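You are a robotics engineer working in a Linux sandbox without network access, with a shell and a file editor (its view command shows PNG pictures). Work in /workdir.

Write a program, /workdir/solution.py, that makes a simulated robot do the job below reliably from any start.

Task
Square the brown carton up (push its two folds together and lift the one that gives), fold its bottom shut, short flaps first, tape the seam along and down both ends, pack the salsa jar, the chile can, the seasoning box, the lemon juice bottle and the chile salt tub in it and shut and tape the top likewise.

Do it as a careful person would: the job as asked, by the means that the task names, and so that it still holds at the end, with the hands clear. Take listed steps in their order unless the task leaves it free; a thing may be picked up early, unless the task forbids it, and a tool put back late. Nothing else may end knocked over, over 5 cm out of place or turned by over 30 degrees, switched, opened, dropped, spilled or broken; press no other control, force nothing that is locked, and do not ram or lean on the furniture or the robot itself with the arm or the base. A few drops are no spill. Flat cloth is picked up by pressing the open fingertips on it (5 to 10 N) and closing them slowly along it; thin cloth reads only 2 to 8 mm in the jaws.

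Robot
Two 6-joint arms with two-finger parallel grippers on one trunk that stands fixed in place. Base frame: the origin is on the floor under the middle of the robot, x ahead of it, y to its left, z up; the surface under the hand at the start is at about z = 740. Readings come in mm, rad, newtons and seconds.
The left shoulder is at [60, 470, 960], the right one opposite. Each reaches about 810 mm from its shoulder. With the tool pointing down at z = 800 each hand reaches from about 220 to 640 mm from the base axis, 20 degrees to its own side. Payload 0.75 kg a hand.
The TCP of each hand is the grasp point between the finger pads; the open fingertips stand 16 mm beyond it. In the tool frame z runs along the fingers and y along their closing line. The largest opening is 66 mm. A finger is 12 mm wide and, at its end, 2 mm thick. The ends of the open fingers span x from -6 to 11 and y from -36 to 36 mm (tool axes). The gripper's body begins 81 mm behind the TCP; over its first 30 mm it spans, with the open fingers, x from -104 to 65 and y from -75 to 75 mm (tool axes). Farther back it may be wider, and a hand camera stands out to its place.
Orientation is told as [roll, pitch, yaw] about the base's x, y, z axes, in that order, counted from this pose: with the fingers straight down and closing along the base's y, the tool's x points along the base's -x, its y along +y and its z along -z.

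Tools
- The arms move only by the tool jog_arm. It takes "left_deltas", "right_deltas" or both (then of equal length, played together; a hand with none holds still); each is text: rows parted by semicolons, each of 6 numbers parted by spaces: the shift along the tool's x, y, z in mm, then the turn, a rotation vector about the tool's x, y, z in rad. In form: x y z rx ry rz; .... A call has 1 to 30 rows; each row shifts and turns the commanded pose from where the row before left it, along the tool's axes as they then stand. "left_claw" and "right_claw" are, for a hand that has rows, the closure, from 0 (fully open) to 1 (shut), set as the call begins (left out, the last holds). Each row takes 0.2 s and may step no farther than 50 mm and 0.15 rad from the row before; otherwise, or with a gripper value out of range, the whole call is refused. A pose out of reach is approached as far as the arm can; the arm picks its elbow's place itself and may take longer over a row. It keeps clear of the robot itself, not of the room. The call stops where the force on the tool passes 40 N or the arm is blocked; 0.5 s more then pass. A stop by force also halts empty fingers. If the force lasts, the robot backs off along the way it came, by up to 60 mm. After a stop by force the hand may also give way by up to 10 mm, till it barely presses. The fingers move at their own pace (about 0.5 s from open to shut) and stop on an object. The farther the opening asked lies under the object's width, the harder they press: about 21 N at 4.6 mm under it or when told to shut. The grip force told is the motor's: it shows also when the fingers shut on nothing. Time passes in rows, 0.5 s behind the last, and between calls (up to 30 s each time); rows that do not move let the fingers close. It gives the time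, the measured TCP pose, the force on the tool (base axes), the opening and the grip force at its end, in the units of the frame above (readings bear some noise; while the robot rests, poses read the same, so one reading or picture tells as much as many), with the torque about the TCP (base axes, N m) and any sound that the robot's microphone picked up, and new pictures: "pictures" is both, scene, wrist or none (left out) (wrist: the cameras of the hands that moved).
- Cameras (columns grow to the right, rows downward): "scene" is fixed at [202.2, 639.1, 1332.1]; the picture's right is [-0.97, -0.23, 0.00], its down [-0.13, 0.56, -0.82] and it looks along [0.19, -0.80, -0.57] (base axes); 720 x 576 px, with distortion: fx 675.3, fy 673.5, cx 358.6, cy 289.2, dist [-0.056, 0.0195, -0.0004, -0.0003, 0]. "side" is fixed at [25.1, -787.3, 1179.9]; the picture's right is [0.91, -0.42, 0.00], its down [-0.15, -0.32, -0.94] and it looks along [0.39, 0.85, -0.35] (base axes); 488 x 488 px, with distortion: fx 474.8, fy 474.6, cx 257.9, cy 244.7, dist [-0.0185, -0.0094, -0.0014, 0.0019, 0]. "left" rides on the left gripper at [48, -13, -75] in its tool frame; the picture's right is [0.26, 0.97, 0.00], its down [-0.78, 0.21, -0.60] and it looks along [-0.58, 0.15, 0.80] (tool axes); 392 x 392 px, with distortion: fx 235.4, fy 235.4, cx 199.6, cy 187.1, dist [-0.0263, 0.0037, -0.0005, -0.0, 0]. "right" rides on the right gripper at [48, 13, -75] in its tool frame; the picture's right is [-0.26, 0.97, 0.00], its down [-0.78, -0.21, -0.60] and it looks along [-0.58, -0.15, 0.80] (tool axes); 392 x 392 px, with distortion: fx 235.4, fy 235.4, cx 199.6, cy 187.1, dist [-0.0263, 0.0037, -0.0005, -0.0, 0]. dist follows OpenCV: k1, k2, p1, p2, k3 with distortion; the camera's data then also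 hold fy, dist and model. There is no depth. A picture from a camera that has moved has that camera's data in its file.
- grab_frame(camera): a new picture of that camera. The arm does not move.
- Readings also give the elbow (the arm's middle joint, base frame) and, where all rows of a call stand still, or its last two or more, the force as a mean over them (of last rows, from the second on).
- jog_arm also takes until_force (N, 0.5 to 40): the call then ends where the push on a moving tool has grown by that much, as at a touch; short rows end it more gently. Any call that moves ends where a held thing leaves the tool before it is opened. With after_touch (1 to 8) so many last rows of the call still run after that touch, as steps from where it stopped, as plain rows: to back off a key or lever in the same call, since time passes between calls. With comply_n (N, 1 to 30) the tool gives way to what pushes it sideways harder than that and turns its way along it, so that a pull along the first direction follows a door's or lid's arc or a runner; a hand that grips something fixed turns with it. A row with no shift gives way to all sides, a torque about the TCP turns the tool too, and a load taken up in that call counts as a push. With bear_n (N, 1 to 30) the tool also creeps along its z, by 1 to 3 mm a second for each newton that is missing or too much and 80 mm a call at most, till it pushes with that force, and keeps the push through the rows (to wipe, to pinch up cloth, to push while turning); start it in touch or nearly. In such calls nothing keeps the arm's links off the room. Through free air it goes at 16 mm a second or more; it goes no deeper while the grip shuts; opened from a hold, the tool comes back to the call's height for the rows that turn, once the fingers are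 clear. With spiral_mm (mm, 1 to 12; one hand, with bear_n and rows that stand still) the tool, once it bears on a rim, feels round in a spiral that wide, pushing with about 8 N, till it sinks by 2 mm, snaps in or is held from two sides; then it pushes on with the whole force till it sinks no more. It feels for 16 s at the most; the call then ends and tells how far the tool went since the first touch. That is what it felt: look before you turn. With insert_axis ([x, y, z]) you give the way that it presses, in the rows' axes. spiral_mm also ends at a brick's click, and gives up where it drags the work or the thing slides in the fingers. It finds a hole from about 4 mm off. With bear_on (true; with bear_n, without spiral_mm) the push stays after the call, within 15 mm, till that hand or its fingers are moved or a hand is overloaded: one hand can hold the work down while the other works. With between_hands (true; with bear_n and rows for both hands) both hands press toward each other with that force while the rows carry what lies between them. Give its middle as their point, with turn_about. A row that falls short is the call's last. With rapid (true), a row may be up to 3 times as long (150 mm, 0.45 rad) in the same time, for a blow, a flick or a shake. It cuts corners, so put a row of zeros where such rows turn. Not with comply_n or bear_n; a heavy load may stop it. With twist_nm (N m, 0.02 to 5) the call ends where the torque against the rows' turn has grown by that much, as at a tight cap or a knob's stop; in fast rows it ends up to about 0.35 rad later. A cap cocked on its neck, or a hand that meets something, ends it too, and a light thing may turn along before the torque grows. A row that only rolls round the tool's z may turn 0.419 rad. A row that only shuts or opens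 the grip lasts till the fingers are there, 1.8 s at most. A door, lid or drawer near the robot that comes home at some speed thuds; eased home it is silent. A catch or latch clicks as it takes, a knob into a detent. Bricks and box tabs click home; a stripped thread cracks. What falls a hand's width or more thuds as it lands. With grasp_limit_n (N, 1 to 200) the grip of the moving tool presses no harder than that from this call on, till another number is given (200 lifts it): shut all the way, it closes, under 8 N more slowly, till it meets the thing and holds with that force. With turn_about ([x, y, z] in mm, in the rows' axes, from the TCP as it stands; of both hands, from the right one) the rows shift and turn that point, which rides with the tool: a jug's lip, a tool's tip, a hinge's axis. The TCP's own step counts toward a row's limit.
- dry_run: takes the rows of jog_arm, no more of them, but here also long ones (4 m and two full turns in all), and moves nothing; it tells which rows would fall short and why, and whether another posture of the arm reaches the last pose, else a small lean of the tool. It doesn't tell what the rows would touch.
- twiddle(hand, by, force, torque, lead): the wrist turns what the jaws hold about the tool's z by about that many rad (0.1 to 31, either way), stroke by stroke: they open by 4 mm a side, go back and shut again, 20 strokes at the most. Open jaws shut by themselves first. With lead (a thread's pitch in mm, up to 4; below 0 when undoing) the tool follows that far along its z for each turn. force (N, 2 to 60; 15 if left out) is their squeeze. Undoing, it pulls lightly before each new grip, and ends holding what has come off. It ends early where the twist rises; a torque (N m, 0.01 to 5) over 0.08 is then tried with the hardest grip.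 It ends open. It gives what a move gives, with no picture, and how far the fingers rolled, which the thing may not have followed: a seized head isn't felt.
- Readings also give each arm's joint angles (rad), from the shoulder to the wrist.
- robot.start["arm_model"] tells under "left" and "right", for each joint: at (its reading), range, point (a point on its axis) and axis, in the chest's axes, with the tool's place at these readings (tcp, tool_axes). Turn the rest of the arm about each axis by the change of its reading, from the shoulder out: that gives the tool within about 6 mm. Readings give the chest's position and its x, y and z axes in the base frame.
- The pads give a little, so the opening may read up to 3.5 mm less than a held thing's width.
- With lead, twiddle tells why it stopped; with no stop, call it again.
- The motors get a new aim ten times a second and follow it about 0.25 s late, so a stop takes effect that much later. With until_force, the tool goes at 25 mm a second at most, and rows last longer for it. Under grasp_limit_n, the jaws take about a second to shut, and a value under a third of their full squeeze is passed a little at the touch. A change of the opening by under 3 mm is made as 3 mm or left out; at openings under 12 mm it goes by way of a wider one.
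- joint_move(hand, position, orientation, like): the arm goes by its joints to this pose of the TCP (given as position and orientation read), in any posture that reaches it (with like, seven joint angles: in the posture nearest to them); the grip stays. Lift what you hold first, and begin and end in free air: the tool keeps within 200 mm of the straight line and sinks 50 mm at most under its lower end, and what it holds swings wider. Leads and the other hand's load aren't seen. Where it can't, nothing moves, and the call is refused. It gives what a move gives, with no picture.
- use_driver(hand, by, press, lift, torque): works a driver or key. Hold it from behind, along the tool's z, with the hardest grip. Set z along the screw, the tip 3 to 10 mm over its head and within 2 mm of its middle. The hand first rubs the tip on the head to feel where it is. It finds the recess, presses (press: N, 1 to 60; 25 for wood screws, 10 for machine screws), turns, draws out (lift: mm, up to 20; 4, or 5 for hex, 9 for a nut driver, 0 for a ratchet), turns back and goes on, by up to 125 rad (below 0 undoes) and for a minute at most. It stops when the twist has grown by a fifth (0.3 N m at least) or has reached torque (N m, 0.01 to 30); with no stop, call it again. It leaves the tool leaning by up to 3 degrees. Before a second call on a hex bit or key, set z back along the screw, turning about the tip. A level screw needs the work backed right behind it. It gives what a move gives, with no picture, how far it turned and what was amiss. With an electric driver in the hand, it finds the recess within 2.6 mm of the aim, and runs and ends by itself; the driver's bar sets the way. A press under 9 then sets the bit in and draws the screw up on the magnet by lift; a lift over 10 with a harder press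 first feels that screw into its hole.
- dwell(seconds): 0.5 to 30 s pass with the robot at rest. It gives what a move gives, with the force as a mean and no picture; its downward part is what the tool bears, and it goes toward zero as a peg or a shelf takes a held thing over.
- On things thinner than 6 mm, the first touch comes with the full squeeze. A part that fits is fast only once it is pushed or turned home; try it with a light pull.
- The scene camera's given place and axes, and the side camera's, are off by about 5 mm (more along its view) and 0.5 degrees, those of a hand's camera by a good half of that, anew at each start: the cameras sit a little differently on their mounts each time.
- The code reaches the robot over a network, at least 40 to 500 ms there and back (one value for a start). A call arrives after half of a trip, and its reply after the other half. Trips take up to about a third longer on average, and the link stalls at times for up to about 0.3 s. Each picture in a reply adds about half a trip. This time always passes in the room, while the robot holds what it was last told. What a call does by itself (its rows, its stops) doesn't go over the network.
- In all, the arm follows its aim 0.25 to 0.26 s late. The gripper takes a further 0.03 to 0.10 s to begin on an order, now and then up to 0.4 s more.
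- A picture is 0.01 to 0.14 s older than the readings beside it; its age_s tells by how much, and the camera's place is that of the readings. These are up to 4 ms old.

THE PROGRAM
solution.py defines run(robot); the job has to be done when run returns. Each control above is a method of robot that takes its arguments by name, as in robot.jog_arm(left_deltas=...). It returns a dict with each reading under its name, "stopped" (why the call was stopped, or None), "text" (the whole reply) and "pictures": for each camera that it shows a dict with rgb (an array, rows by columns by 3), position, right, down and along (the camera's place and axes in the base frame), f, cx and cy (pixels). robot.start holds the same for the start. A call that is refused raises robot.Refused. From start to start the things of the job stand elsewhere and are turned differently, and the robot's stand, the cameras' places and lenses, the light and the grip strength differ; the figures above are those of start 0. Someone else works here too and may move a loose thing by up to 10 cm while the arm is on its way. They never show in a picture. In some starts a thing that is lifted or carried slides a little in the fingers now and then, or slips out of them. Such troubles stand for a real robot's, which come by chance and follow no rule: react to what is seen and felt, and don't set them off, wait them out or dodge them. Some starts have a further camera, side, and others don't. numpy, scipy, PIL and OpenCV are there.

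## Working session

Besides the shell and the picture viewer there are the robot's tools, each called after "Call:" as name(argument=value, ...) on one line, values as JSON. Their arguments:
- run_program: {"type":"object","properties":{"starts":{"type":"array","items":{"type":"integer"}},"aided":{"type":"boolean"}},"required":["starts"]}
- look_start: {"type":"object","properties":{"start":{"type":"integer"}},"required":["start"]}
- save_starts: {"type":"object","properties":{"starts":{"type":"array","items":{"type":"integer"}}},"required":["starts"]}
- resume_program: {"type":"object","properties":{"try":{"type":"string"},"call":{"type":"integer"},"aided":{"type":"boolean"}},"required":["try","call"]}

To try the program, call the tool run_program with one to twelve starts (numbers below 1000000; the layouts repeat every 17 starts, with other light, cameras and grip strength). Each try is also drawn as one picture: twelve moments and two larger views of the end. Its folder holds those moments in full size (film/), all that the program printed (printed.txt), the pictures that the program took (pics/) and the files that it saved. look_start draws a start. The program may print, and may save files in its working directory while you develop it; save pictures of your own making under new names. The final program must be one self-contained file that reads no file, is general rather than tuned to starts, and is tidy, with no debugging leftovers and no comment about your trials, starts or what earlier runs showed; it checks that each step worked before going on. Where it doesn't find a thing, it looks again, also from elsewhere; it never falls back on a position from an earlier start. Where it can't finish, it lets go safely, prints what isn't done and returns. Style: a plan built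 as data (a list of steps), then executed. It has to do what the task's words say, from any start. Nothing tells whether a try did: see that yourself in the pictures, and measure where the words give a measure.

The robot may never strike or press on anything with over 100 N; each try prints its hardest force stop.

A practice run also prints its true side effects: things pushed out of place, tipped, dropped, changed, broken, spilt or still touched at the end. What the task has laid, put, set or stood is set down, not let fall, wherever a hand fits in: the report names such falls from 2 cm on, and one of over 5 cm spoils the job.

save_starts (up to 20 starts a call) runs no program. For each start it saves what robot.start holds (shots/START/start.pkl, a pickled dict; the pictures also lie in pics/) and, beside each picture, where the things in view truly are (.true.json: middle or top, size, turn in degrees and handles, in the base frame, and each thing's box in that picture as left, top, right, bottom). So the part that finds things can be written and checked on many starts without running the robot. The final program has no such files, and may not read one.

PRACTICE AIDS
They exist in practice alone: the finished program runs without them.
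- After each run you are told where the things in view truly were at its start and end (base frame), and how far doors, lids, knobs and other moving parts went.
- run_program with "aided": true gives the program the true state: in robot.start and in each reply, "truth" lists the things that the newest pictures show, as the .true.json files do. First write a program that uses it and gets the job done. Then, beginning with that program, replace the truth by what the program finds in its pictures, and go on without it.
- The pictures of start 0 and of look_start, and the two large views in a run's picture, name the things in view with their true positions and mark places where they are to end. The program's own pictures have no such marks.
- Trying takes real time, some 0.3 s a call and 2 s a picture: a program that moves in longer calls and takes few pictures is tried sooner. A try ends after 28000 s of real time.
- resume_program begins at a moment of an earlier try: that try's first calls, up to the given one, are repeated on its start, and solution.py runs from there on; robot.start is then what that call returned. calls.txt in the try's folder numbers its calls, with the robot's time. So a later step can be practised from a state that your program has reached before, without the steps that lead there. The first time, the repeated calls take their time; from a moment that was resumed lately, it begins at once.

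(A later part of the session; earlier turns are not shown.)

Call:
run_program(starts=[10,11,12,13], aided=true)

```text
start 10: the program ran to its end; ended at 1059 s after 650 calls; force stops 2, the hardest at 45 N; side effects: none; picture: runs/119_start10/film.png
truly, at the start (base frame, mm): brown carton middle [283.0, -6.0, 742.0], turned -103.0 degrees; salsa jar middle [244.0, 268.0, 778.0], turned -118.0 degrees; brown carton inside top [238.0, 5.0, 813.0], turned -103.0 degrees; chile can middle [374.0, 220.0, 770.0], turned -20.0 degrees; seasoning box middle [500.0, 177.0, 779.0], turned 56.0 degrees; lemon juice bottle middle [463.0, -61.0, 782.0], turned -45.0 degrees; chile salt tub middle [539.0, 11.0, 781.0], turned -51.0 degrees; brown carton back top flap middle [338.0, -162.0, 751.0], turned to 0.0 degrees (shut 90.0, open 0.0); brown carton back wall middle [251.0, -142.0, 751.0], turned to 178.0 degrees (shut 90.0, open 0.0); brown carton right top flap middle [326.0, -196.0, 744.0], turned to -0.0 degrees (shut 90.0, open 0.0); brown carton front top flap middle [370.0, -26.0, 742.0], turned to 0.0 degrees (shut 90.0, open 0.0); brown carton right wall middle [243.0, -176.0, 744.0], turned to 2.0 degrees (shut 90.0, open 0.0); brown carton left top flap middle [374.0, 9.0, 748.0], turned to 0.0 degrees (shut 90.0, open 0.0); brown carton left wall middle [291.0, 28.0, 748.0], turned to 2.0 degrees (shut 90.0, open 0.0); brown carton back bottom flap middle [165.0, -122.0, 751.0], turned to 0.0 degrees (shut 90.0, open 0.0); red tape gun middle [356.0, -333.0, 769.0], turned 5.0 degrees
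truly, at the end (base frame, mm): brown carton middle [382.0, 3.0, 795.0], turned -94.0 degrees; salsa jar middle [271.0, -34.0, 785.0], turned -162.0 degrees; brown carton inside top [310.0, 8.0, 748.0], turned -94.0 degrees; chile can middle [273.0, 52.0, 777.0], turned 160.0 degrees; seasoning box middle [331.0, 2.0, 782.0], turned 176.0 degrees; lemon juice bottle middle [354.0, 65.0, 789.0], turned -149.0 degrees; chile salt tub middle [343.0, -53.0, 788.0], turned -76.0 degrees; brown carton left top flap middle [316.0, 78.0, 844.0], turned to 89.8 degrees (shut 90.0, open 0.0); brown carton back top flap middle [274.0, 9.0, 848.0], turned to 90.1 degrees (shut 90.0, open 0.0); brown carton front top flap middle [346.0, 5.0, 848.0], turned to 90.2 degrees (shut 90.0, open 0.0); brown carton right top flap middle [305.0, -64.0, 844.0], turned to 89.8 degrees (shut 90.0, open 0.0); brown carton right wall middle [303.0, -100.0, 795.0], turned to 89.2 degrees (shut 90.0, open 0.0); brown carton left wall middle [318.0, 114.0, 795.0], turned to 89.2 degrees (shut 90.0, open 0.0); red tape gun middle [357.0, -328.0, 769.0], turned 5.0 degrees; brown carton back wall middle [239.0, 11.0, 795.0], turned to 90.8 degrees (shut 90.0, open 0.0); brown carton left bottom flap middle [316.0, 78.0, 745.0], turned to 89.7 degrees (shut 90.0, open 0.0)
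truly, parts that move: brown carton back top flap turns from 90 (shut) to 0 (open) degrees: 0 at the start, -3.2 to 90.4 on the way, 90.1 at the end; brown carton back wall turns from 90 (shut) to 0 (open) degrees: 178 at the start, 45 to 178 on the way, 90.8 at the end; brown carton right top flap turns from 90 (shut) to 0 (open) degrees: -0 at the start, -49.3 to 98.1 on the way, 89.8 at the end; brown carton front top flap turns from 90 (shut) to 0 (open) degrees: 0 at the start, -0.2 to 90.2 on the way, 90.2 at the end; brown carton right wall turns from 90 (shut) to 0 (open) degrees: 2 at the start, 2 to 135 on the way, 89.2 at the end; brown carton left top flap turns from 90 (shut) to 0 (open) degrees: 0 at the start, -47.8 to 98.2 on the way, 89.8 at the end; brown carton left wall turns from 90 (shut) to 0 (open) degrees: 2 at the start, 2 to 135 on the way, 89.2 at the end; brown carton back bottom flap turns from 90 (shut) to 0 (open) degrees: 0 at the start, -15 to 90.3 on the way, 90 at the end
=45 FB=44 LB=89 RB=91
  fit t=406 0.44 n319 True
== 11 (85s) 464.6 t=465 C 231,44,864 y-90 t90 a=89 BB=90 FB=90 LB=90 RB=90
   b 234,39,864 y-90 a=87 BB=90 FB=90 LB=91 RB=91
  fit t=481 0.47 n424 True
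== 12 (35s) 499.9 t=500 C 381,3,864 y88 t90 a=89 BB=90 FB=90 LB=90 RB=90
   b 385,-6,864 y88 a=87 BB=90 FB=90 LB=91 RB=91
== 13 (85s) 585.2 t=585 C 384,4,864 y89 t90 a=89 BB=90 FB=90 LB=90 RB=90
   b 387,-5,864 y89 a=87 BB=90 FB=90 LB=91 RB=91
== 14 (25s) 610.4 t=610 C 233,5,795 y90 t90 a=89
   b 237,-3,797 y88 a=87 FT=4
== 15 (11s) 621.8 t=622 C 232,6,795 y88 t90 a=89 LT=-48 RT=-49
   b 235,-2,797 y87 a=87 FT=4 LT=-45 RT=-47
== 16 (30s) 651.8 t=652 C 232,6,795 y88 t90 a=89 LT=-48 RT=-49 jar 341,48,785
  fit t=671 0.50 n250 True
== 17 (32s) 684.3 t=684 C 232,6,795 y88 t90 a=89 LT=-48 RT=-49 jar 341,48,785 can 343,-38,777
  fit t=704 0.46 n247 True
== 18 (32s) 716.5 t=716 C 232,6,795 y88 t90 a=89 LT=-48 RT=-49 jar 341,48,785 can 343,-38,777 box 282,9,783
  fit t=739 0.46 n254 True
== 19 (35s) 751.6 t=752 C 232,6,795 y88 t90 a=89 LT=-48 RT=-49 jar 341,48,785 can 343,-38,777 box 282,9,783 bottle 262,-54,789
== 20 (43s) 794.5 t=794 C 232,6,795 y88 t90 a=89 LT=-48 RT=-49 jar 341,48,785 can 343,-38,777 box 282,9,783 bottle 262,-54,789 tub 268,65,788
  fit t=808 0.50 n389 True
== 21 (14s) 808.4 t=808 C 232,6,795 y88 t90 a=89 LT=41 RT=34 jar 341,48,785 can 343,-37,777 box 282,9,783 bottle 262,-54,789 tub 269,65,788
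   b 233,-3,797 y88 a=87 FT=4 LT=42 RT=35
== 22 (26s) 834.9 t=835 C 217,10,795 y87 t90 a=89 BT=43 LT=85 RT=87 jar 327,49,785 can 327,-37,777 box 267,11,783 bottle 246,-51,789 tub 255,67,788
   b 221,2,797 y86 a=87 BT=43 LT=85 RT=85
== 23 (20s) 855.1 t=855 C 218,11,795 y87 t90 a=89 BT=51 FT=43 LT=87 RT=87 jar 328,49,785 can 328,-36,777 box 268,12,783 bottle 246,-50,789 tub 256,68,788
   b 220,4,797 y86 a=87 BT=51 FT=43 LT=85 RT=85
== 24 (85s) 940.2 t=940 C 219,24,795 y88 t90 a=89 BT=90 FT=90 LT=90 RT=90 jar 329,64,785 can 330,-22,777 box 270,26,782 bottle 249,-37,789 tub 257,81,788
   b 222,14,797 y86 a=87 BT=90 FT=90 LT=91 RT=91
  fit t=975 0.47 n255 True
== 25 (34s) 974.7 t=975 C 381,4,795 y-94 t90 a=89 BT=90 FT=90 LT=90 RT=90 jar 271,-33,785 can 272,53,777 box 331,4,782 bottle 353,66,789 tub 342,-52,788
   b 386,-0,797 y-95 a=87 BT=90 FT=90 LT=91 RT=91
== 26 (84s) 1058.6 t=1059 C 382,3,795 y-94 t90 a=89 BT=90 FT=90 LT=90 RT=90 jar 271,-34,785 can 273,52,777 box 331,2,782 bottle 354,65,789 tub 343,-53,788
   b 385,-6,797 y-95 a=87 BT=90 FT=90 LT=91 RT=91

start 11: the program ran to its end; ended at 1158 s after 670 calls; force stops 0; side effects: none; picture: runs/119_start11/film.png
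truly, at the start (base frame, mm): brown carton middle [299.0, 23.0, 742.0], turned -104.0 degrees; salsa jar middle [526.0, -11.0, 778.0], turned -179.0 degrees; brown carton inside top [253.0, 34.0, 813.0], turned -104.0 degrees; chile can middle [291.0, 221.0, 770.0], turned -60.0 degrees; seasoning box middle [494.0, 166.0, 779.0], turned 58.0 degrees; lemon juice bottle middle [457.0, -91.0, 782.0], turned 27.0 degrees; chile salt tub middle [512.0, -211.0, 781.0], turned 175.0 degrees; brown carton back top flap middle [352.0, -134.0, 751.0], turned to 0.0 degrees (shut 90.0, open 0.0); brown carton back wall middle [265.0, -113.0, 751.0], turned to 178.0 degrees (shut 90.0, open 0.0); brown carton right top flap middle [340.0, -167.0, 744.0], turned to -0.0 degrees (shut 90.0, open 0.0); brown carton right wall middle [257.0, -147.0, 744.0], turned to 2.0 degrees (shut 90.0, open 0.0); brown carton front top flap middle [385.0, 2.0, 742.0], turned to 0.0 degrees (shut 90.0, open 0.0); brown carton left top flap middle [390.0, 37.0, 748.0], turned to 0.0 degrees (shut 90.0, open 0.0); brown carton left wall middle [307.0, 57.0, 748.0], turned to 2.0 degrees (shut 90.0, open 0.0); brown carton back bottom flap middle [179.0, -92.0, 751.0], turned to 0.0 degrees (shut 90.0, open 0.0); brown carton left bottom flap middle [225.0, 77.0, 748.0], turned to 0.0 degrees (shut 90.0, open 0.0)
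truly, at the end (base frame, mm): brown carton middle [384.0, 0.0, 795.0], turned -93.0 degrees; salsa jar middle [275.0, 49.0, 785.0], turned 129.0 degrees; brown carton inside top [312.0, 4.0, 748.0], turned -93.0 degrees; chile can middle [274.0, -38.0, 777.0], turned 156.0 degrees; seasoning box middle [335.0, 5.0, 782.0], turned 176.0 degrees; lemon juice bottle middle [357.0, 55.0, 789.0], turned -118.0 degrees; chile salt tub middle [348.0, -54.0, 788.0], turned 102.0 degrees; brown carton left top flap middle [317.0, 74.0, 844.0], turned to 90.0 degrees (shut 90.0, open 0.0); brown carton back top flap middle [276.0, 4.0, 848.0], turned to 90.3 degrees (shut 90.0, open 0.0); brown carton front top flap middle [348.0, 2.0, 848.0], turned to 90.3 degrees (shut 90.0, open 0.0); brown carton right top flap middle [308.0, -68.0, 844.0], turned to 90.0 degrees (shut 90.0, open 0.0); brown carton left wall middle [318.0, 110.0, 795.0], turned to 88.9 degrees (shut 90.0, open 0.0); brown carton right wall middle [306.0, -104.0, 795.0], turned to 88.9 degrees (shut 90.0, open 0.0); red tape gun middle [355.0, -329.0, 769.0], turned 4.0 degrees; brown carton back wall middle [240.0, 6.0, 795.0], turned to 91.1 degrees (shut 90.0, open 0.0); brown carton left bottom flap middle [317.0, 74.0, 745.0], turned to 89.7 degrees (shut 90.0, open 0.0)
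truly, parts that move: brown carton back top flap turns from 90 (shut) to 0 (open) degrees: 0 at the start, -3.8 to 90.4 on the way, 90.3 at the end; brown carton back wall turns from 90 (shut) to 0 (open) degrees: 178 at the start, 45 to 178 on the way, 91.1 at the end; brown carton right top flap turns from 90 (shut) to 0 (open) degrees: -0 at the start, -49.8 to 98.1 on the way, 90 at the end; brown carton right wall turns from 90 (shut) to 0 (open) degrees: 2 at the start, 2 to 135 on the way, 88.9 at the end; brown carton front top flap turns from 90 (shut) to 0 (open) degrees: 0 at the start, -0.9 to 90.3 on the way, 90.3 at the end; brown carton left top flap turns from 90 (shut) to 0 (open) degrees: 0 at the start, -49.5 to 98.2 on the way, 90 at the end; brown carton left wall turns from 90 (shut) to 0 (open) degrees: 2 at the start, 2 to 135 on the way, 88.9 at the end; brown carton back bottom flap turns from 90 (shut) to 0 (open) degrees: 0 at the start, -15.7 to 90.3 on the way, 90 at the end
88 BB=20 FB=22 LB=85 RB=85
== 10 (20s) 428.8 t=429 C 233,5,864 y-93 t90 a=89 BB=45 FB=46 LB=87 RB=87
   b 232,2,864 y-93 a=88 BB=45 FB=45 LB=85 RB=85
  gun 1040 -2,2,15,1,1,5
== 11 (95s) 523.7 t=524 C 234,7,864 y-92 t90 a=89 BB=90 FB=90 LB=90 RB=90
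   b 233,6,864 y-93 a=88 BB=90 FB=90 LB=91 RB=91
== 12 (38s) 562.1 t=562 C 381,-6,864 y88 t90 a=89 BB=90 FB=90 LB=90 RB=90
   b 382,-8,864 y88 a=88 BB=90 FB=90 LB=91 RB=91
  gun 917 -1,2,14,1,1,5
== 13 (91s) 653.1 t=653 C 386,-4,864 y89 t90 a=89 BB=90 FB=90 LB=90 RB=90
   b 384,-7,864 y89 a=88 BB=90 FB=90 LB=91 RB=91
== 14 (27s) 679.9 t=680 C 241,2,795 y88 t90 a=89
   b 241,-1,797 y88 a=88 
== 15 (12s) 692.2 t=692 C 242,1,795 y87 t90 a=89 LT=-50 RT=-50
   b 242,-2,797 y87 a=88 LT=-48 RT=-49
== 16 (37s) 728.9 t=729 C 242,1,795 y87 t90 a=89 LT=-50 RT=-50 jar 351,-47,785
== 17 (32s) 761.0 t=761 C 242,1,795 y87 t90 a=89 LT=-50 RT=-50 jar 351,-47,785 can 351,40,777
== 18 (38s) 799.5 t=800 C 242,1,795 y87 t90 a=89 LT=-50 RT=-50 jar 351,-47,785 can 351,40,777 box 290,-4,783
== 19 (35s) 834.8 t=835 C 242,1,795 y87 t90 a=89 LT=-50 RT=-50 jar 351,-47,785 can 351,40,777 box 290,-4,783 bottle 269,-54,789
== 20 (37s) 872.1 t=872 C 242,1,795 y87 t90 a=89 LT=-50 RT=-50 jar 351,-47,785 can 351,40,777 box 290,-4,783 bottle 269,-54,789 tub 277,56,788
== 21 (17s) 888.9 t=889 C 242,1,795 y87 t90 a=89 LT=40 RT=38 jar 351,-47,785 can 351,39,777 box 290,-4,783 bottle 269,-54,789 tub 277,55,788
   b 240,-2,797 y87 a=88 LT=39 RT=38
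== 22 (29s) 917.6 t=918 C 225,3,795 y88 t90 a=89 BT=44 LT=85 RT=87 jar 335,-44,785 can 334,43,777 box 273,-1,783 bottle 252,-51,789 tub 260,58,788
   b 225,1,797 y88 a=88 BT=44 LT=85 RT=86
== 23 (22s) 939.9 t=940 C 230,8,795 y85 t90 a=89 BT=51 FT=43 LT=87 RT=88 jar 338,-44,785 can 341,42,777 box 278,1,783 bottle 255,-48,789 tub 267,61,788
   b 228,5,797 y85 a=88 BT=51 FT=45 LT=85 RT=86
== 24 (92s) 1031.5 t=1032 C 230,8,795 y85 t90 a=89 BT=90 FT=90 LT=90 RT=90 jar 338,-44,785 can 341,42,777 box 278,1,782 bottle 255,-48,789 tub 267,61,788
   b 228,5,797 y85 a=88 BT=90 FT=90 LT=91 RT=91
== 25 (37s) 1068.3 t=1068 C 383,2,795 y-93 t90 a=89 BT=90 FT=90 LT=90 RT=90 jar 274,50,785 can 273,-37,777 box 334,7,782 bottle 356,57,789 tub 348,-53,788
   b 383,5,797 y-92 a=88 BT=90 FT=90 LT=91 RT=91
  gun 1312 0,2,13,1,1,5
== 26 (88s) 1156.8 t=1157 C 384,0,795 y-93 t90 a=89 BT=90 FT=90 LT=90 RT=90 jar 275,49,785 can 274,-38,777 box 335,5,782 bottle 357,55,789 tub 348,-54,788
   b 382,-2,797 y-94 a=88 BT=90 FT=90 LT=91 RT=91

start 12: the program ran to its end; ended at 1042 s after 577 calls; force stops 0; side effects: none; picture: runs/119_start12/film.png
truly, at the start (base frame, mm): brown carton middle [277.0, 48.0, 742.0], turned -80.0 degrees; salsa jar middle [212.0, 237.0, 778.0], turned -2.0 degrees; brown carton inside top [230.0, 40.0, 813.0], turned -80.0 degrees; chile can middle [450.0, 189.0, 770.0], turned 10.0 degrees; seasoning box middle [498.0, 93.0, 779.0], turned -68.0 degrees; lemon juice bottle middle [499.0, -65.0, 782.0], turned 57.0 degrees; chile salt tub middle [524.0, -219.0, 781.0], turned -91.0 degrees; brown carton back top flap middle [388.0, -74.0, 751.0], turned to 0.0 degrees (shut 90.0, open 0.0); brown carton back wall middle [301.0,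 -89.0, 751.0], turned to 178.0 degrees (shut 90.0, open 0.0); brown carton left top flap middle [354.0, 98.0, 748.0], turned to 0.0 degrees (shut 90.0, open 0.0); brown carton right top flap middle [390.0, -109.0, 744.0], turned to -0.0 degrees (shut 90.0, open 0.0); brown carton right wall middle [307.0, -124.0, 744.0], turned to 2.0 degrees (shut 90.0, open 0.0); brown carton left wall middle [271.0, 83.0, 748.0], turned to 2.0 degrees (shut 90.0, open 0.0); brown carton front top flap middle [364.0, 64.0, 742.0], turned to 0.0 degrees (shut 90.0, open 0.0); brown carton back bottom flap middle [213.0, -105.0, 751.0], turned to 0.0 degrees (shut 90.0, open 0.0); brown carton right bottom flap middle [223.0, -139.0, 744.0], turned to -0.0 degrees (shut 90.0, open 0.0)
truly, at the end (base frame, mm): brown carton middle [307.0, -68.0, 795.0], turned 166.0 degrees; red tape gun middle [363.0, -328.0, 769.0], turned 5.0 degrees; brown carton back top flap middle [330.0, 37.0, 848.0], turned to 90.3 degrees (shut 90.0, open 0.0); brown carton front top flap middle [315.0, -33.0, 848.0], turned to 90.3 degrees (shut 90.0, open 0.0); brown carton back wall middle [339.0, 72.0, 795.0], turned to 91.1 degrees (shut 90.0, open 0.0); white pit collar middle [441.0, 480.0, 749.0], turned -90.0 degrees; brown carton right top flap middle [254.0, 20.0, 844.0], turned to 90.0 degrees (shut 90.0, open 0.0); bamboo stake middle [592.0, 420.0, 852.0], turned -90.0 degrees; brown carton left top flap middle [392.0, -16.0, 844.0], turned to 90.0 degrees (shut 90.0, open 0.0); yellow pit collar middle [391.0, 565.0, 749.0], turned -90.0 degrees; tall press post middle [230.0, -631.0, 790.0], turned -90.0 degrees; press lever middle [399.0, -563.0, 751.0], turned -90.0 degrees; brown carton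 right wall middle [219.0, 28.0, 795.0], turned to 88.9 degrees (shut 90.0, open 0.0); sprouted avocado pit middle [591.0, 455.0, 807.0], turned -90.0 degrees; brown carton left wall middle [426.0, -23.0, 795.0], turned to 88.9 degrees (shut 90.0, open 0.0); teal pit collar middle [486.0, 565.0, 749.0], turned -90.0 degrees
truly, parts that move: brown carton back top flap turns from 90 (shut) to 0 (open) degrees: 0 at the start, -2.8 to 90.3 on the way, 90.3 at the end; brown carton back wall turns from 90 (shut) to 0 (open) degrees: 178 at the start, 45 to 178 on the way, 91.1 at the end; brown carton left top flap turns from 90 (shut) to 0 (open) degrees: 0 at the start, -46.9 to 94.7 on the way, 90 at the end; brown carton right top flap turns from 90 (shut) to 0 (open) degrees: -0 at the start, -51.5 to 97.6 on the way, 90 at the end; brown carton right wall turns from 90 (shut) to 0 (open) degrees: 2 at the start, 2 to 135 on the way, 88.9 at the end; brown carton left wall turns from 90 (shut) to 0 (open) degrees: 2 at the start, 2 to 135 on the way, 88.9 at the end; brown carton front top flap turns from 90 (shut) to 0 (open) degrees: 0 at the start, -1.3 to 90.3 on the way, 90.3 at the end; brown carton back bottom flap turns from 90 (shut) to 0 (open) degrees: 0 at the start, -11.7 to 90.3 on the way, 90 at the end
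8 t90 a=89 LT=38 RT=34 jar 349,51,785 can 346,-37,777 box 286,9,783 bottle 270,59,789 tub 267,-53,788
   b 235,2,797 y88 a=88 FT=3 LT=38 RT=33
== 22 (30s) 850.1 t=850 C 220,9,795 y88 t90 a=89 BT=44 LT=85 RT=87 jar 332,54,785 can 329,-34,777 box 269,12,783 bottle 252,62,789 tub 249,-50,788
   b 219,6,797 y88 a=88 BT=44 FT=16 LT=84 RT=85
== 23 (19s) 868.8 t=869 C 220,9,795 y88 t90 a=89 BT=47 FT=44 LT=87 RT=87 jar 332,54,785 can 329,-34,777 box 269,12,783 bottle 252,62,789 tub 250,-49,788
   b 218,6,797 y88 a=88 BT=46 FT=47 LT=84 RT=85
== 24 (110s) 978.6 t=979 C 237,2,795 y90 t90 a=89 BT=90 FT=90 LT=90 RT=90 jar 347,50,785 can 347,-38,777 box 285,6,782 bottle 267,55,789 tub 268,-56,788
   b 235,-3,797 y90 a=88 BT=90 FT=90 LT=91 RT=91
   992.4 left hand out of reach, approached as far as the arm can: row 27 (row 27: the arm would meet the robot's body; short by 7.0 mm and 0.052 rad)
   993.5 left hand out of reach, approached as far as the arm can: row 1 (row 1: the arm would meet the robot's body; short by 9.0 mm and 0.017 rad)
  !! k_fold:134, in turn_round / k_fold:128, in centre / k_fold:102, in slide / k_fold:93, in cage / 
  !! t=997 C 307,-68,795 y166 t90 a=89 BT=90 FT=90 LT=90 RT=90 jar 287,50,785 can 372,30,777 box 315,-21,782 bottle 262,-26,789 tub 370,-52,788
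   b 306,-70,797 y167 a=88 BT=90 FT=90 LT=91 RT=91
Trouble in the step "turn the carton round": the corners of the carton are out of reach
  !! k_fold:134, in turn_round / k_fold:128, in centre / k_fold:102, in slide / k_fold:93, in cage / 
  !! t=1008 C 307,-68,795 y166 t90 a=89 BT=90 FT=90 LT=90 RT=90
   b 307,-71,797 y166 a=88 BT=90 FT=90 LT=91 RT=91
Trouble in the step "turn the carton round": the corners of the carton are out of reach
  !! k_fold:134, in turn_round / k_fold:128, in centre / k_fold:102, in slide / k_fold:93, in cage / 
  !! t=1020 C 307,-68,795 y166 t90 a=89 BT=90 FT=90 LT=90 RT=90
   b 306,-71,797 y166 a=88 BT=90 FT=90 LT=91 RT=91
Trouble in the step "turn the carton round": the corners of the carton are out of reach
  !! k_fold:134, in turn_round / k_fold:128, in centre / k_fold:102, in slide / k_fold:93, in cage / 
  !! t=1032 C 307,-68,795 y166 t90 a=89 BT=90 FT=90 LT=90 RT=90
   b 307,-72,797 y166 a=88 BT=90 FT=90 LT=91 RT=91
Trouble in the step "turn the carton round": the corners of the carton are out of reach
FAILED 25 turn the carton round
 AssertionError
 t=1041 C 307,-68,795 y166 t90 a=89 BT=90 FT=90 LT=90 RT=90
   b 307,-72,797 y166 a=88 BT=90 FT=90 LT=91 RT=91

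start 13: the program ran to its end; ended at 375 s after 208 calls; force stops 0; side effects: kit salsa is still touched; kit chiles is still touched; kit mix is still touched; kit juice is still touched; picture: runs/119_start13/film.png
truly, at the start (base frame, mm): brown carton middle [293.0, 91.0, 742.0], turned -96.0 degrees; salsa jar middle [285.0, 310.0, 778.0], turned 124.0 degrees; brown carton inside top [246.0, 96.0, 813.0], turned -96.0 degrees; chile can middle [414.0, 347.0, 770.0], turned -179.0 degrees; seasoning box middle [489.0, 265.0, 779.0], turned 150.0 degrees; lemon juice bottle middle [494.0, 31.0, 782.0], turned -63.0 degrees; chile salt tub middle [511.0, -116.0, 781.0], turned -100.0 degrees; pressing plate middle [396.0, -607.0, 762.0], turned -90.0 degrees; tall press post middle [230.0, -627.0, 790.0], turned -90.0 degrees; tall press post middle [230.0, -531.0, 790.0], turned -90.0 degrees; short press post middle [230.0, -579.0, 778.0], turned -90.0 degrees; short press post middle [230.0, -675.0, 778.0], turned -90.0 degrees; press lever middle [399.0, -463.0, 751.0], turned -90.0 degrees; bamboo stake middle [592.0, 520.0, 852.0], turned -90.0 degrees; post holder middle [230.0, -603.0, 750.0], turned -90.0 degrees; white pit collar middle [441.0, 580.0, 749.0], turned -90.0 degrees
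truly, at the end (base frame, mm): brown carton middle [387.0, 24.0, 884.0], turned -126.0 degrees; salsa jar middle [103.0, 329.0, 871.0], turned 33.0 degrees; chile can middle [106.0, 226.0, 863.0], turned 62.0 degrees; seasoning box middle [16.0, 192.0, 872.0], turned -60.0 degrees; lemon juice bottle middle [16.0, 298.0, 875.0], turned -3.0 degrees; chile salt tub middle [512.0, -116.0, 781.0], turned -100.0 degrees; red tape gun middle [353.0, -246.0, 769.0], turned -3.0 degrees; brown carton front top flap middle [315.0, 75.0, 876.0], turned to 1.2 degrees (shut 90.0, open 0.0); brown carton right bottom flap middle [384.0, -135.0, 824.0], turned to 0.4 degrees (shut 90.0, open 0.0); brown carton left top flap middle [370.0, 137.0, 809.0], turned to 0.4 degrees (shut 90.0, open 0.0); tall press post middle [230.0, -531.0, 790.0], turned -90.0 degrees; brown carton right wall middle [315.0, -86.0, 817.0], turned to 69.9 degrees (shut 90.0, open 0.0); press lever middle [399.0, -463.0, 751.0], turned -90.0 degrees; short press post middle [230.0, -579.0, 778.0], turned -90.0 degrees; brown carton left wall middle [439.0, 88.0, 815.0], turned to 69.9 degrees (shut 90.0, open 0.0); brown carton right top flap middle [247.0, -36.0, 810.0], turned to 1.3 degrees (shut 90.0, open 0.0)
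truly, parts that move: brown carton left wall turns from 90 (shut) to 0 (open) degrees: 2 at the start, 2 to 135 on the way, 69.9 at the end; brown carton left top flap turns from 90 (shut) to 0 (open) degrees: 0 at the start, 0 to 0.6 on the way, 0.4 at the end; brown carton left bottom flap turns from 90 (shut) to 0 (open) degrees: 0 at the start, 0 to 0 on the way, 0 at the end; brown carton front top flap turns from 90 (shut) to 0 (open) degrees: 0 at the start, -0.1 to 1.2 on the way, 1.2 at the end; brown carton front bottom flap turns from 90 (shut) to 0 (open) degrees: 0 at the start, -1.4 to 0.2 on the way, -1 at the end; brown carton back top flap turns from 90 (shut) to 0 (open) degrees: 0 at the start, -8.9 to 2.2 on the way, 2.2 at the end; brown carton right top flap turns from 90 (shut) to 0 (open) degrees: -0 at the start, -0 to 1.4 on the way, 1.3 at the end; brown carton right wall turns from 90 (shut) to 0 (open) degrees: 2 at the start, 2 to 135 on the way, 69.9 at the end
== 0 (45s) 44.8 t=45 C 293,91,742 y-96 t0 a=2
   b 291,89,742 y-96 a=2 
== 1 (0s) 44.8 t=45 C 293,91,742 y-96 t0 a=2
== 2 (112s) 157.2 t=157 C 293,91,742 y-96 t0 a=2
== 3 (15s) 171.9 t=172 C 309,136,742 y-90 t0 a=2
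   b 307,134,742 y-90 a=2 
== 4 (39s) 210.6 t=211 C 319,132,742 y-91 t0 a=16
   b 317,129,742 y-92 a=17 
== 5 (23s) 233.9 t=234 C 323,127,742 y-91 t0 a=41
   b 320,123,742 y-91 a=41 
== 6 (26s) 259.7 t=260 C 325,147,742 y-91 t0 a=79
   b 322,144,742 y-91 a=79 
== 7 (24s) 283.6 t=284 C 254,-19,864 y-80 t90 a=71
   b 252,-21,864 y-80 a=71 
  fit t=301 0.12 n607 False
  fit t=304 0.19 n1234 False
  !! k_fold:152, in fold_short_flaps / k_fold:118, in true_up / h_job:75, in observe / 
  !! t=304 C 387,24,884 y-126 t175 a=70
   b 240,-1,864 y-85 a=86 
Trouble in the step "fold the short bottom flaps": the carton is not where it should be
  fit t=321 0.22 n604 False
Trouble in the step "fold the short bottom flaps": the carton was not found again
  fit t=340 0.22 n705 False
Trouble in the step "fold the short bottom flaps": the carton was not found again
  fit t=358 0.26 n673 False
Trouble in the step "fold the short bottom flaps": the carton was not found again
FAILED 8 fold the short bottom flaps
 AssertionError
 t=374 C 387,24,884 y-126 t175 a=70
   b 240,-1,864 y-85 a=86
```

```bash
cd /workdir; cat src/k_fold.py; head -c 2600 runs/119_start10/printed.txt
```

```text
BENCH = np.array([312.0, 0.0, 0.0])


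def standing(carton):
    """The middle of a standing carton, and the ways along its seam to the right and across it to the far side."""
    along = unit(level(carton.frame[:, 0]))
    along = along * -np.sign(along[1])
    return carton.middle, along, cross(UP, along)


def right_end(carton):
    """Which way along its own x a standing carton's right end lies."""
    return -np.sign(carton.frame[1, 0])


def upper_flap(carton, toward):
    """The name of the flap at the upper end of the wall that faces some way."""
    wall = WALLS[int(np.argmax(carton.plates()[1][:4, :, 2] @ toward))]
    return f"{wall} {'top' if carton.frame[2, 1] > 0 else 'bottom'}"


def upper_flaps(carton, way):
    return [upper_flap(carton, side * way) for side in (-1, 1)]


def stand_up(job):
    """Take the lying carton by its upper bottom flap and stand it on its top flaps."""
    rig, arm = job.rig, job.arms['right']
    for attempt in range(3):
        _, along, far = front_wall(job.carton)
        pinch, walls = job.carton.plates()[0][2] - 93 * far, job.carton.angles['walls']
        goal = Carton(np.array([305.0, -40.0, TABLE_Z + 123.5]), axes(AHEAD, x=heading(-90)), job.carton.angles)
        end = goal.plates()[0][2] + 93 * UP

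        def frame(pitch, along):
            far = cross(UP, along)
            return axes(mix(mix(far, -UP, pitch), -along, 25), y=-mix(UP, far, pitch))

        first, last = frame(25, along), frame(90, heading(-90))
        lifted, top = pinch + 90 * far + 90 * UP, level(end) + 1025 * UP
        rig.travel({'left': rest_pose('left'), 'right': backed(tip_at(pinch, first), 62)}, claw={'right': 66}, within=3)
        rig.go({'right': tip_at(pinch, first)}, step=15)
        rig.claw({'right': 0}, rows=2)
        if arm.gap > 1.0:
            rig.go({'right': tip_at(lifted, first)}, {'right': tip_at(level(lifted + top) / 2 + 1025 * UP, frame(55, heading(-90)))},
                   {'right': tip_at(top, last)}, {'right': tip_at(end + 14 * UP, last)}, step=16, swing=0.08)
            rig.go({'right': tip_at(end - 2 * UP, last)}, step=5)
            job.believe(goal)
        rig.claw({'right': 50})
        rig.go({'right': backed(arm.target, 65)}, step=20)
        job.observe({'walls': (walls - 15, walls + 15)})
        if job.carton.frame[2, 1] < -0.9:
            return
    raise Trouble('the carton could not be stood up')


def straddling(carton, corner, style, off, rise=0.0):
    """Open fingertips on either side of an upright corner of the carton, so far off it."""
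    lean, camera = style
    along, back = (unit(level(carton.frame[:, k])) for k in (0, 2))
    sides = corner[:, None] * [along, mix(along, back, carton.angles['walls'])]
    out, depth = unit(sides[0] + sides[1]), 27 * norm(sides[0] + sides[1]) / norm(sides[0] - sides[1])
    point = carton.middle + [LONG / 2, SHORT / 2] @ sides + (off + 8 - depth) * out + (24 + rise) * UP
    return tip_at(point, axes(mix(-UP, -out, lean), x=camera * out))


def cage(job, swing, walls, corners):
    """Cage the standing carton by two opposite corners and lead it to the bench, turning it and bending its walls."""
    rig, carton = job.rig, job.carton
    stages = [Carton(carton.middle + share * level(BENCH - carton.middle), about(2, rad(swing * share)) @ carton.frame,
                     {**carton.angles, 'walls': angle}) for share, angle in zip(np.linspace(0, 1, len(walls)), walls)]
    first, last = stages[0], stages[-1]
    shut = min(carton.angles[flap] for flap in long_flaps(carton).values()) > 70

    def way(corner, style):
        return ([straddling(first, corner, style, 45, 45), straddling(first, corner, style, 14)]
                + [straddling(stage, corner, style, -4) for stage in stages]
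                + [straddling(last, corner, style, 14), straddling(last, corner, style, 45, 45)])

    def best_way(hand, corner):
        ways = [way(corner, style) for style in itertools.product((28, 40) if shut else (50, 60), (-1, 1))]
        rooms = [min(rig.workable(hand, poses, 54, ['carton']) or -100, 25) - rig.effort(hand, poses[0]) / 2
                 if rig.posture(hand, poses[0]) is not None else -100 for poses in ways]
        return max(rooms), ways[int(np.argmax(rooms))]

    choices = [(-100, None)]
    for corner in np.array(corners):
        leftward = np.mean([straddling(stage, corner, (0, 1), 0)[0][1] - stage.middle[1] for stage in stages])
        if leftward > 40:
            (left, lefts), (right, rights) = best_way('left', corner), best_way('right', -corner)
            choices.append((min(left, right) + leftward / 20, [dict(zip(HANDS, poses)) for poses in zip(lefts, rights)]))
    room, stations = max(choices, key=lambda choice: choice[0])
    require(room > -10, 'the corners of the carton are out of reach')
    rig.travel(stations[0], claw=dict.fromkeys(HANDS, 54))
    rig.go(stations[1], step=14)
    rig.go(stations[2], *stations[2:-2], step=9)
    rig.go(*stations[-2:], step=16)
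    job.believe(last)


def slide(job, swing):
    cage(job, swing, [job.carton.angles['walls']] * 7, list(itertools.product((-1, 1), repeat=2)))
    job.observe()


def true_up(job):
    """Squeeze the sharp corners of the standing carton together until it rests square."""
    for peak in (118, 126, 132, None):
        begin = job.carton.angles['walls']
        if begin > 84:
            return
        require(peak, 'the standing carton does not stay square')
        swing = wrap(-85 - bearing(job.carton.frame[:, 0]), 180)
        if abs(swing) > 20:
            slide(job, swing)
            swing = wrap(-85 - bearing(job.carton.frame[:, 0]), 180)
        cage(job, swing, [begin, begin + 10, 100, 112, peak, peak, peak, 112, 100, 86], [(1, 1), (-1, -1)])
        job.observe({'walls': (60, 104)})


def centre(job, end=None):
    """Bring the standing carton to the bench with its seam across, and with a given end or the nearest at the right."""
    end = end or right_end(job.carton)
    for attempt in range(6):
        swing = wrap(-90 - bearing(end * job.carton.frame[:, 0]))
        if np.abs((BENCH - job.carton.middle)[:2] / [22, 50]).max() < 1 and abs(swing) < 8:
            return
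        slide(job, swing if abs(swing) < 110 else swing % 360 / 2 if abs(swing) > 150 else swing / 2)
    raise Trouble('the carton could not be slid into place')


def turn_round(job):
    """Turn the standing carton until the end that has no tape yet is at the right."""
    centre(job, -job.taped_end)


def tucking(carton, inward, height, lean, gap=66.0):
    """Both hands' inner fingertips, so far inside the short walls and so high over the short flaps' hinges."""
    middle, along, far = standing(carton)
    station = {}
    for hand, side in SIDE.items():
        frame = leaning(-side * along, lean, -far)
        point = middle + side * (105 - inward) * along + (49 + height) * UP
        station[hand] = tip_at(point, frame, np.sign(frame[:, 1] @ along) * -side * (gap / 2 + 1))
    return station


def fold_short_flaps(job):
    """Push the short flaps into the empty carton and crease them against their walls, so that they stay shut."""
    rig = job.rig
    for attempt in range(3):
        true_up(job)
        centre(job)
        carton = job.carton
        flaps = upper_flaps(carton, standing(carton)[1])
        way = [(-25, 60, 35), (5, 56, 35), (25, 50, 32), (42, 33, 28), (48, 5, 25), (46, -15, 25), (42, -30, 25)]
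        rig.travel(tucking(carton, -25, 105, 35), claw=dict.fromkeys(HANDS, 66), within=4)
        rig.go(*[tucking(carton, *point) for point in way], step=10)
        for gap in (54, 42, 29):
            rig.go(tucking(carton, 42 - 0.9 * (66 - gap), -30 - 0.2 * (66 - gap), 25, gap), step=6, claw=dict.fromkeys(HANDS, gap))
        rig.go(tucking(carton, 42, -30, 25), step=8, claw=dict.fromkeys(HANDS, 66))
        rig.go(tucking(carton, 46, 5, 25), tucking(carton, 46, 100, 25), step=14)
        job.believe(carton.set({'walls': 89.0, **dict.fromkeys(flaps, 90.0)}))
        job.observe({'walls': (66, 100), **dict.fromkeys(flaps, (0, 120))})
        if min(job.carton.angles[flap] for flap in flaps) > 78:
            return
    raise Trouble('the short flaps do not stay down')


def on_long_flap(carton, hand, angle, radius, off=0.0):
    """A point on the long flap that a hand works on (the right one has the far flap), and the way along that flap."""
    middle, _, far = standing(carton)
    out = SIDE[hand] * far
    away = mix(UP, -out, angle)
    return middle + 53 * UP + 71.5 * out + radius * away + off * mix(out, UP, angle), away


def pinching(carton, hand, lean, angle, back=0.0):
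    """A hand's grip on the corner of its long flap."""
    (point, away), side = on_long_flap(carton, hand, angle, 54), SIDE[hand] * standing(carton)[1]
    return backed(tip_at(point + 74 * side, axes(mix(-away, -side, lean), x=SIDE[hand] * away)), back)


def pinch_lean(job, hand, begin):
    """A lean of the grip on a long flap that keeps the wrist well bent while the flap is rolled."""
    for room, lean in itertools.product((0.25, 0.08), (55, 48, 62, 41, 69, 75)):
        way = [pinching(job.carton, hand, lean, *at) for at in ((begin, 65), (begin, 0), (27, 0), (54, 0), (27, 0), (27, 70))]
        if job.rig.workable(hand, way, room=room):
            return lean
    raise Trouble('the long flaps are out of reach')


def long_flaps(carton):
    return dict(zip(HANDS, upper_flaps(carton, standing(carton)[2])))


def start_long_flaps(job):
    """Roll the long flaps inward by their corners, so that they keep a slant."""
    rig = job.rig
    for attempt in range(3):
        centre(job)
        carton, flaps = job.carton, long_flaps(job.carton)
        begin = {hand: min(carton.angles[flaps[hand]], 35) for hand in HANDS}
        leans = {hand: pinch_lean(job, hand, begin[hand]) for hand in HANDS}

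        def grips(angle, share=1.0, back=0.0):
            return {hand: pinching(carton, hand, leans[hand], begin[hand] + (angle - begin[hand]) * share, back) for hand in HANDS}

        rig.travel(grips(0, 0, 65), claw=dict.fromkeys(HANDS, 50), within=3)
        rig.go(grips(0, 0), step=16)
        rig.claw(dict.fromkeys(HANDS, 0), rows=2)
        rig.go(grips(54, 0.35), grips(54, 0.7), grips(54), grips(54), grips(30), step=8, swing=0.08)
        rig.claw(dict.fromkeys(HANDS, 30))
        rig.go(grips(27, 1, 70), step=16)
        job.believe(carton.set(dict.fromkeys(flaps.values(), 25.0)))
        job.observe(dict.fromkeys(flaps.values(), (-12, 60)))
        if min(job.carton.angles[flap] for flap in flaps.values()) > 16:
            return
    raise Trouble('the long flaps could not be started')


def creasing(carton, hand, angle, off=7.0):
    """A hand's shut fingertips on the outside of its long flap."""
    _, along, far = standing(carton)
    point = on_long_flap(carton, hand, angle, 55, off)[0] + 8 * SIDE[hand] * along
    return tip_at(point, leaning(-SIDE[hand] * along, 41, -far))


def fold_long_flaps(job):
    """Press both long flaps down, so that they stay half shut; if the near one stands upright, the far one goes first."""
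    rig = job.rig
    for attempt in range(3):
        centre(job)
        carton, flaps, far = job.carton, long_flaps(job.carton), standing(job.carton)[2]
        begin = {hand: carton.angles[flaps[hand]] for hand in HANDS}
        rig.travel({hand: raised(creasing(carton, hand, begin[hand], 20), 40.0) for hand in HANDS}, claw=dict.fromkeys(HANDS, 0), within=2.5)
        rig.go(*[{hand: creasing(carton, hand, begin[hand], off) for hand in HANDS} for off in (20, 7)], step=12)
        lead = 0 if begin['left'] > 15 else 101
        for angle in (-30, -10, 20, 42, 60, 76, 91)[0 if lead else 3:]:
            angles = {'left': max(angle, begin['left']), 'right': np.clip(angle + lead, begin['right'], 91)}
            rig.go({hand: creasing(carton, hand, angles[hand]) for hand in HANDS}, step=5,
                   push={hand: -9.0 * (angles[hand] > 15) * mix(SIDE[hand] * far, UP, angles[hand]) for hand in HANDS})
        rig.shift({hand: 75 * UP + 35 * SIDE[hand] * far for hand in HANDS}, step=14)
        job.believe(carton.set(dict.fromkeys(flaps.values(), 50.0)))
        job.observe(dict.fromkeys(flaps.values(), (0, 85)))
        if min(job.carton.angles[flap] for flap in flaps.values()) > 40:
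            return
    raise Trouble('the long flaps do not stay folded')


def holding(carton, at, height, across=0.0):
    """The left hand's open fingertips on either side of the seam."""
    middle, along, far = standing(carton)
    return tip_at(middle + at * along + across * far + (56 + height) * UP, leaning(along, 35, along))


def hold_shut(job):
    """Press both long flaps down with the left hand, which stays there."""
    rig, carton = job.rig, job.carton
    rig.travel({'left': holding(carton, -72, 75)}, claw={'left': 66}, within=2.5)
    rig.go({'left': holding(carton, -72, 30)}, step=12)
    rig.go({'left': holding(carton, -72, 4)}, step=6, push={'left': -16.0 * UP})
    shorts = {flap: max(carton.angles[flap], 91.0) for flap in upper_flaps(carton, standing(carton)[1])}
    job.believe(carton.set({**shorts, **dict.fromkeys(long_flaps(carton).values(), 90.0)}))
== 0 (38s) 38.0 t=38 C 283,-6,742 y-103 t0 a=2
   b 286,-13,742 y-104 a=2 
== 1 (0s) 38.0 t=38 C 283,-6,742 y-103 t0 a=2
  STOP 56.3 stopped in row 3 (left hand): the held thing left the tool; the commanded pose is now the measured one
  !! i_carry:167, in clear_table / i_carry:156, in park / i_carry:143, in set_aside / i_carry:96, in lift / f_rig:182, in shift / f_rig:179, in go / f_rig:142, in play / 
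  !! t=56 C 283,-6,742 y-103 t0 a=2
   b 286,-13,742 y-104 a=2 
Trouble in the step "make room on the table": the arm was stopped: stopped in row 3 (left hand): the held thing left the tool; the commanded pose is now the measured one
  STOP 102.0 stopped in row 3 (left hand): the force on the tool passed its limit at 40 N (the readings are from after the stop); the commanded pose is now the mea
  !! i_carry:167, in clear_table / i_carry:156, in park / i_carry:149, in set_aside / i_carry:109, in put / f_rig:179, in go / f_rig:142, in play / 
  !! t=102 C 283,-6,742 y-103 t0 a=2
   b 286,-12,742 y-104 a=2 
Trouble in the step "make room on the table": the arm was stopped: stopped in row 3 (left hand): the force on the tool passed its limit at 40 N (the readings are from after the stop); the commanded pose is now the measured one
  STOP 106.4 stopped in row 3 (left hand): the force on the tool passed its limit at 45 N (the readings are from after the stop); the commanded pose is now the mea
  STOP 107.5 stopped in row 2 (left hand): the force on the tool changed by as much as was asked; the commanded pose now lies on the row's line, as far along as th
== 2 (167s) 205.1 t=205 C 283,-6,742 y-103 t0 a=2
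== 3 (15s) 220.5 t=220 C 306,101,742 y-88 t0 a=2
   b 311,93,742 y-89 a=2 
== 4 (28s) 248.2 t=248 C 311,102,742 y-89 t0 a=15
   b 317,94,742 y-90 a=15 
== 5 (20s) 267.8 t=268 C 313,115,742 y-89 t0 a=40
   b 318,108,742 y-90 a=40 
== 6 (24s) 291.4 t=291 C 315,137,742 y-89 t0 a=78
   b 320,130,742 y-90 a=78 
== 7 (20s) 311.7 t=312 C 235,-17,864 y-89 t90 a=74
   b 238,-22,864 y-90 a=73 
== 8 (34s) 345.6 t=346 C 233,12,864 y-88 t90 a=87 LB=90 RB=92
   b 238,6,864 y-89 a=87 LB=89 RB=91
== 9 (17s) 363.0 t=363 C 235,13,864 y-89 t90 a=88 BB=23 FB=22 LB=86 RB=86
   b 238,10,864 y-91 a=87 BB=21 FB=22 LB=89 RB=91
== 10 (17s) 379.7 t=380 C 225,18,864 y-94 t90 a=89 BB=45 FB=45 LB=87 RB=87
   b 231,13,864 y-95 a=87 BB=45 FB=44 LB=89 RB=91
  fit t=406 0.44 n319 True
== 11 (85s) 464.6 t=465 C 231,44,864 y-90 t90 a=89 BB=90 FB=90 LB=90 RB=90
   b 234,39,864 y-90 a=87 BB=90 FB=90 LB=91 RB=91
  fit t=481 0.47 n424 True
== 12 (35s) 499.9 t=500 C 381,3,864 y88 t90 a=89 BB=90 FB=90 L
```

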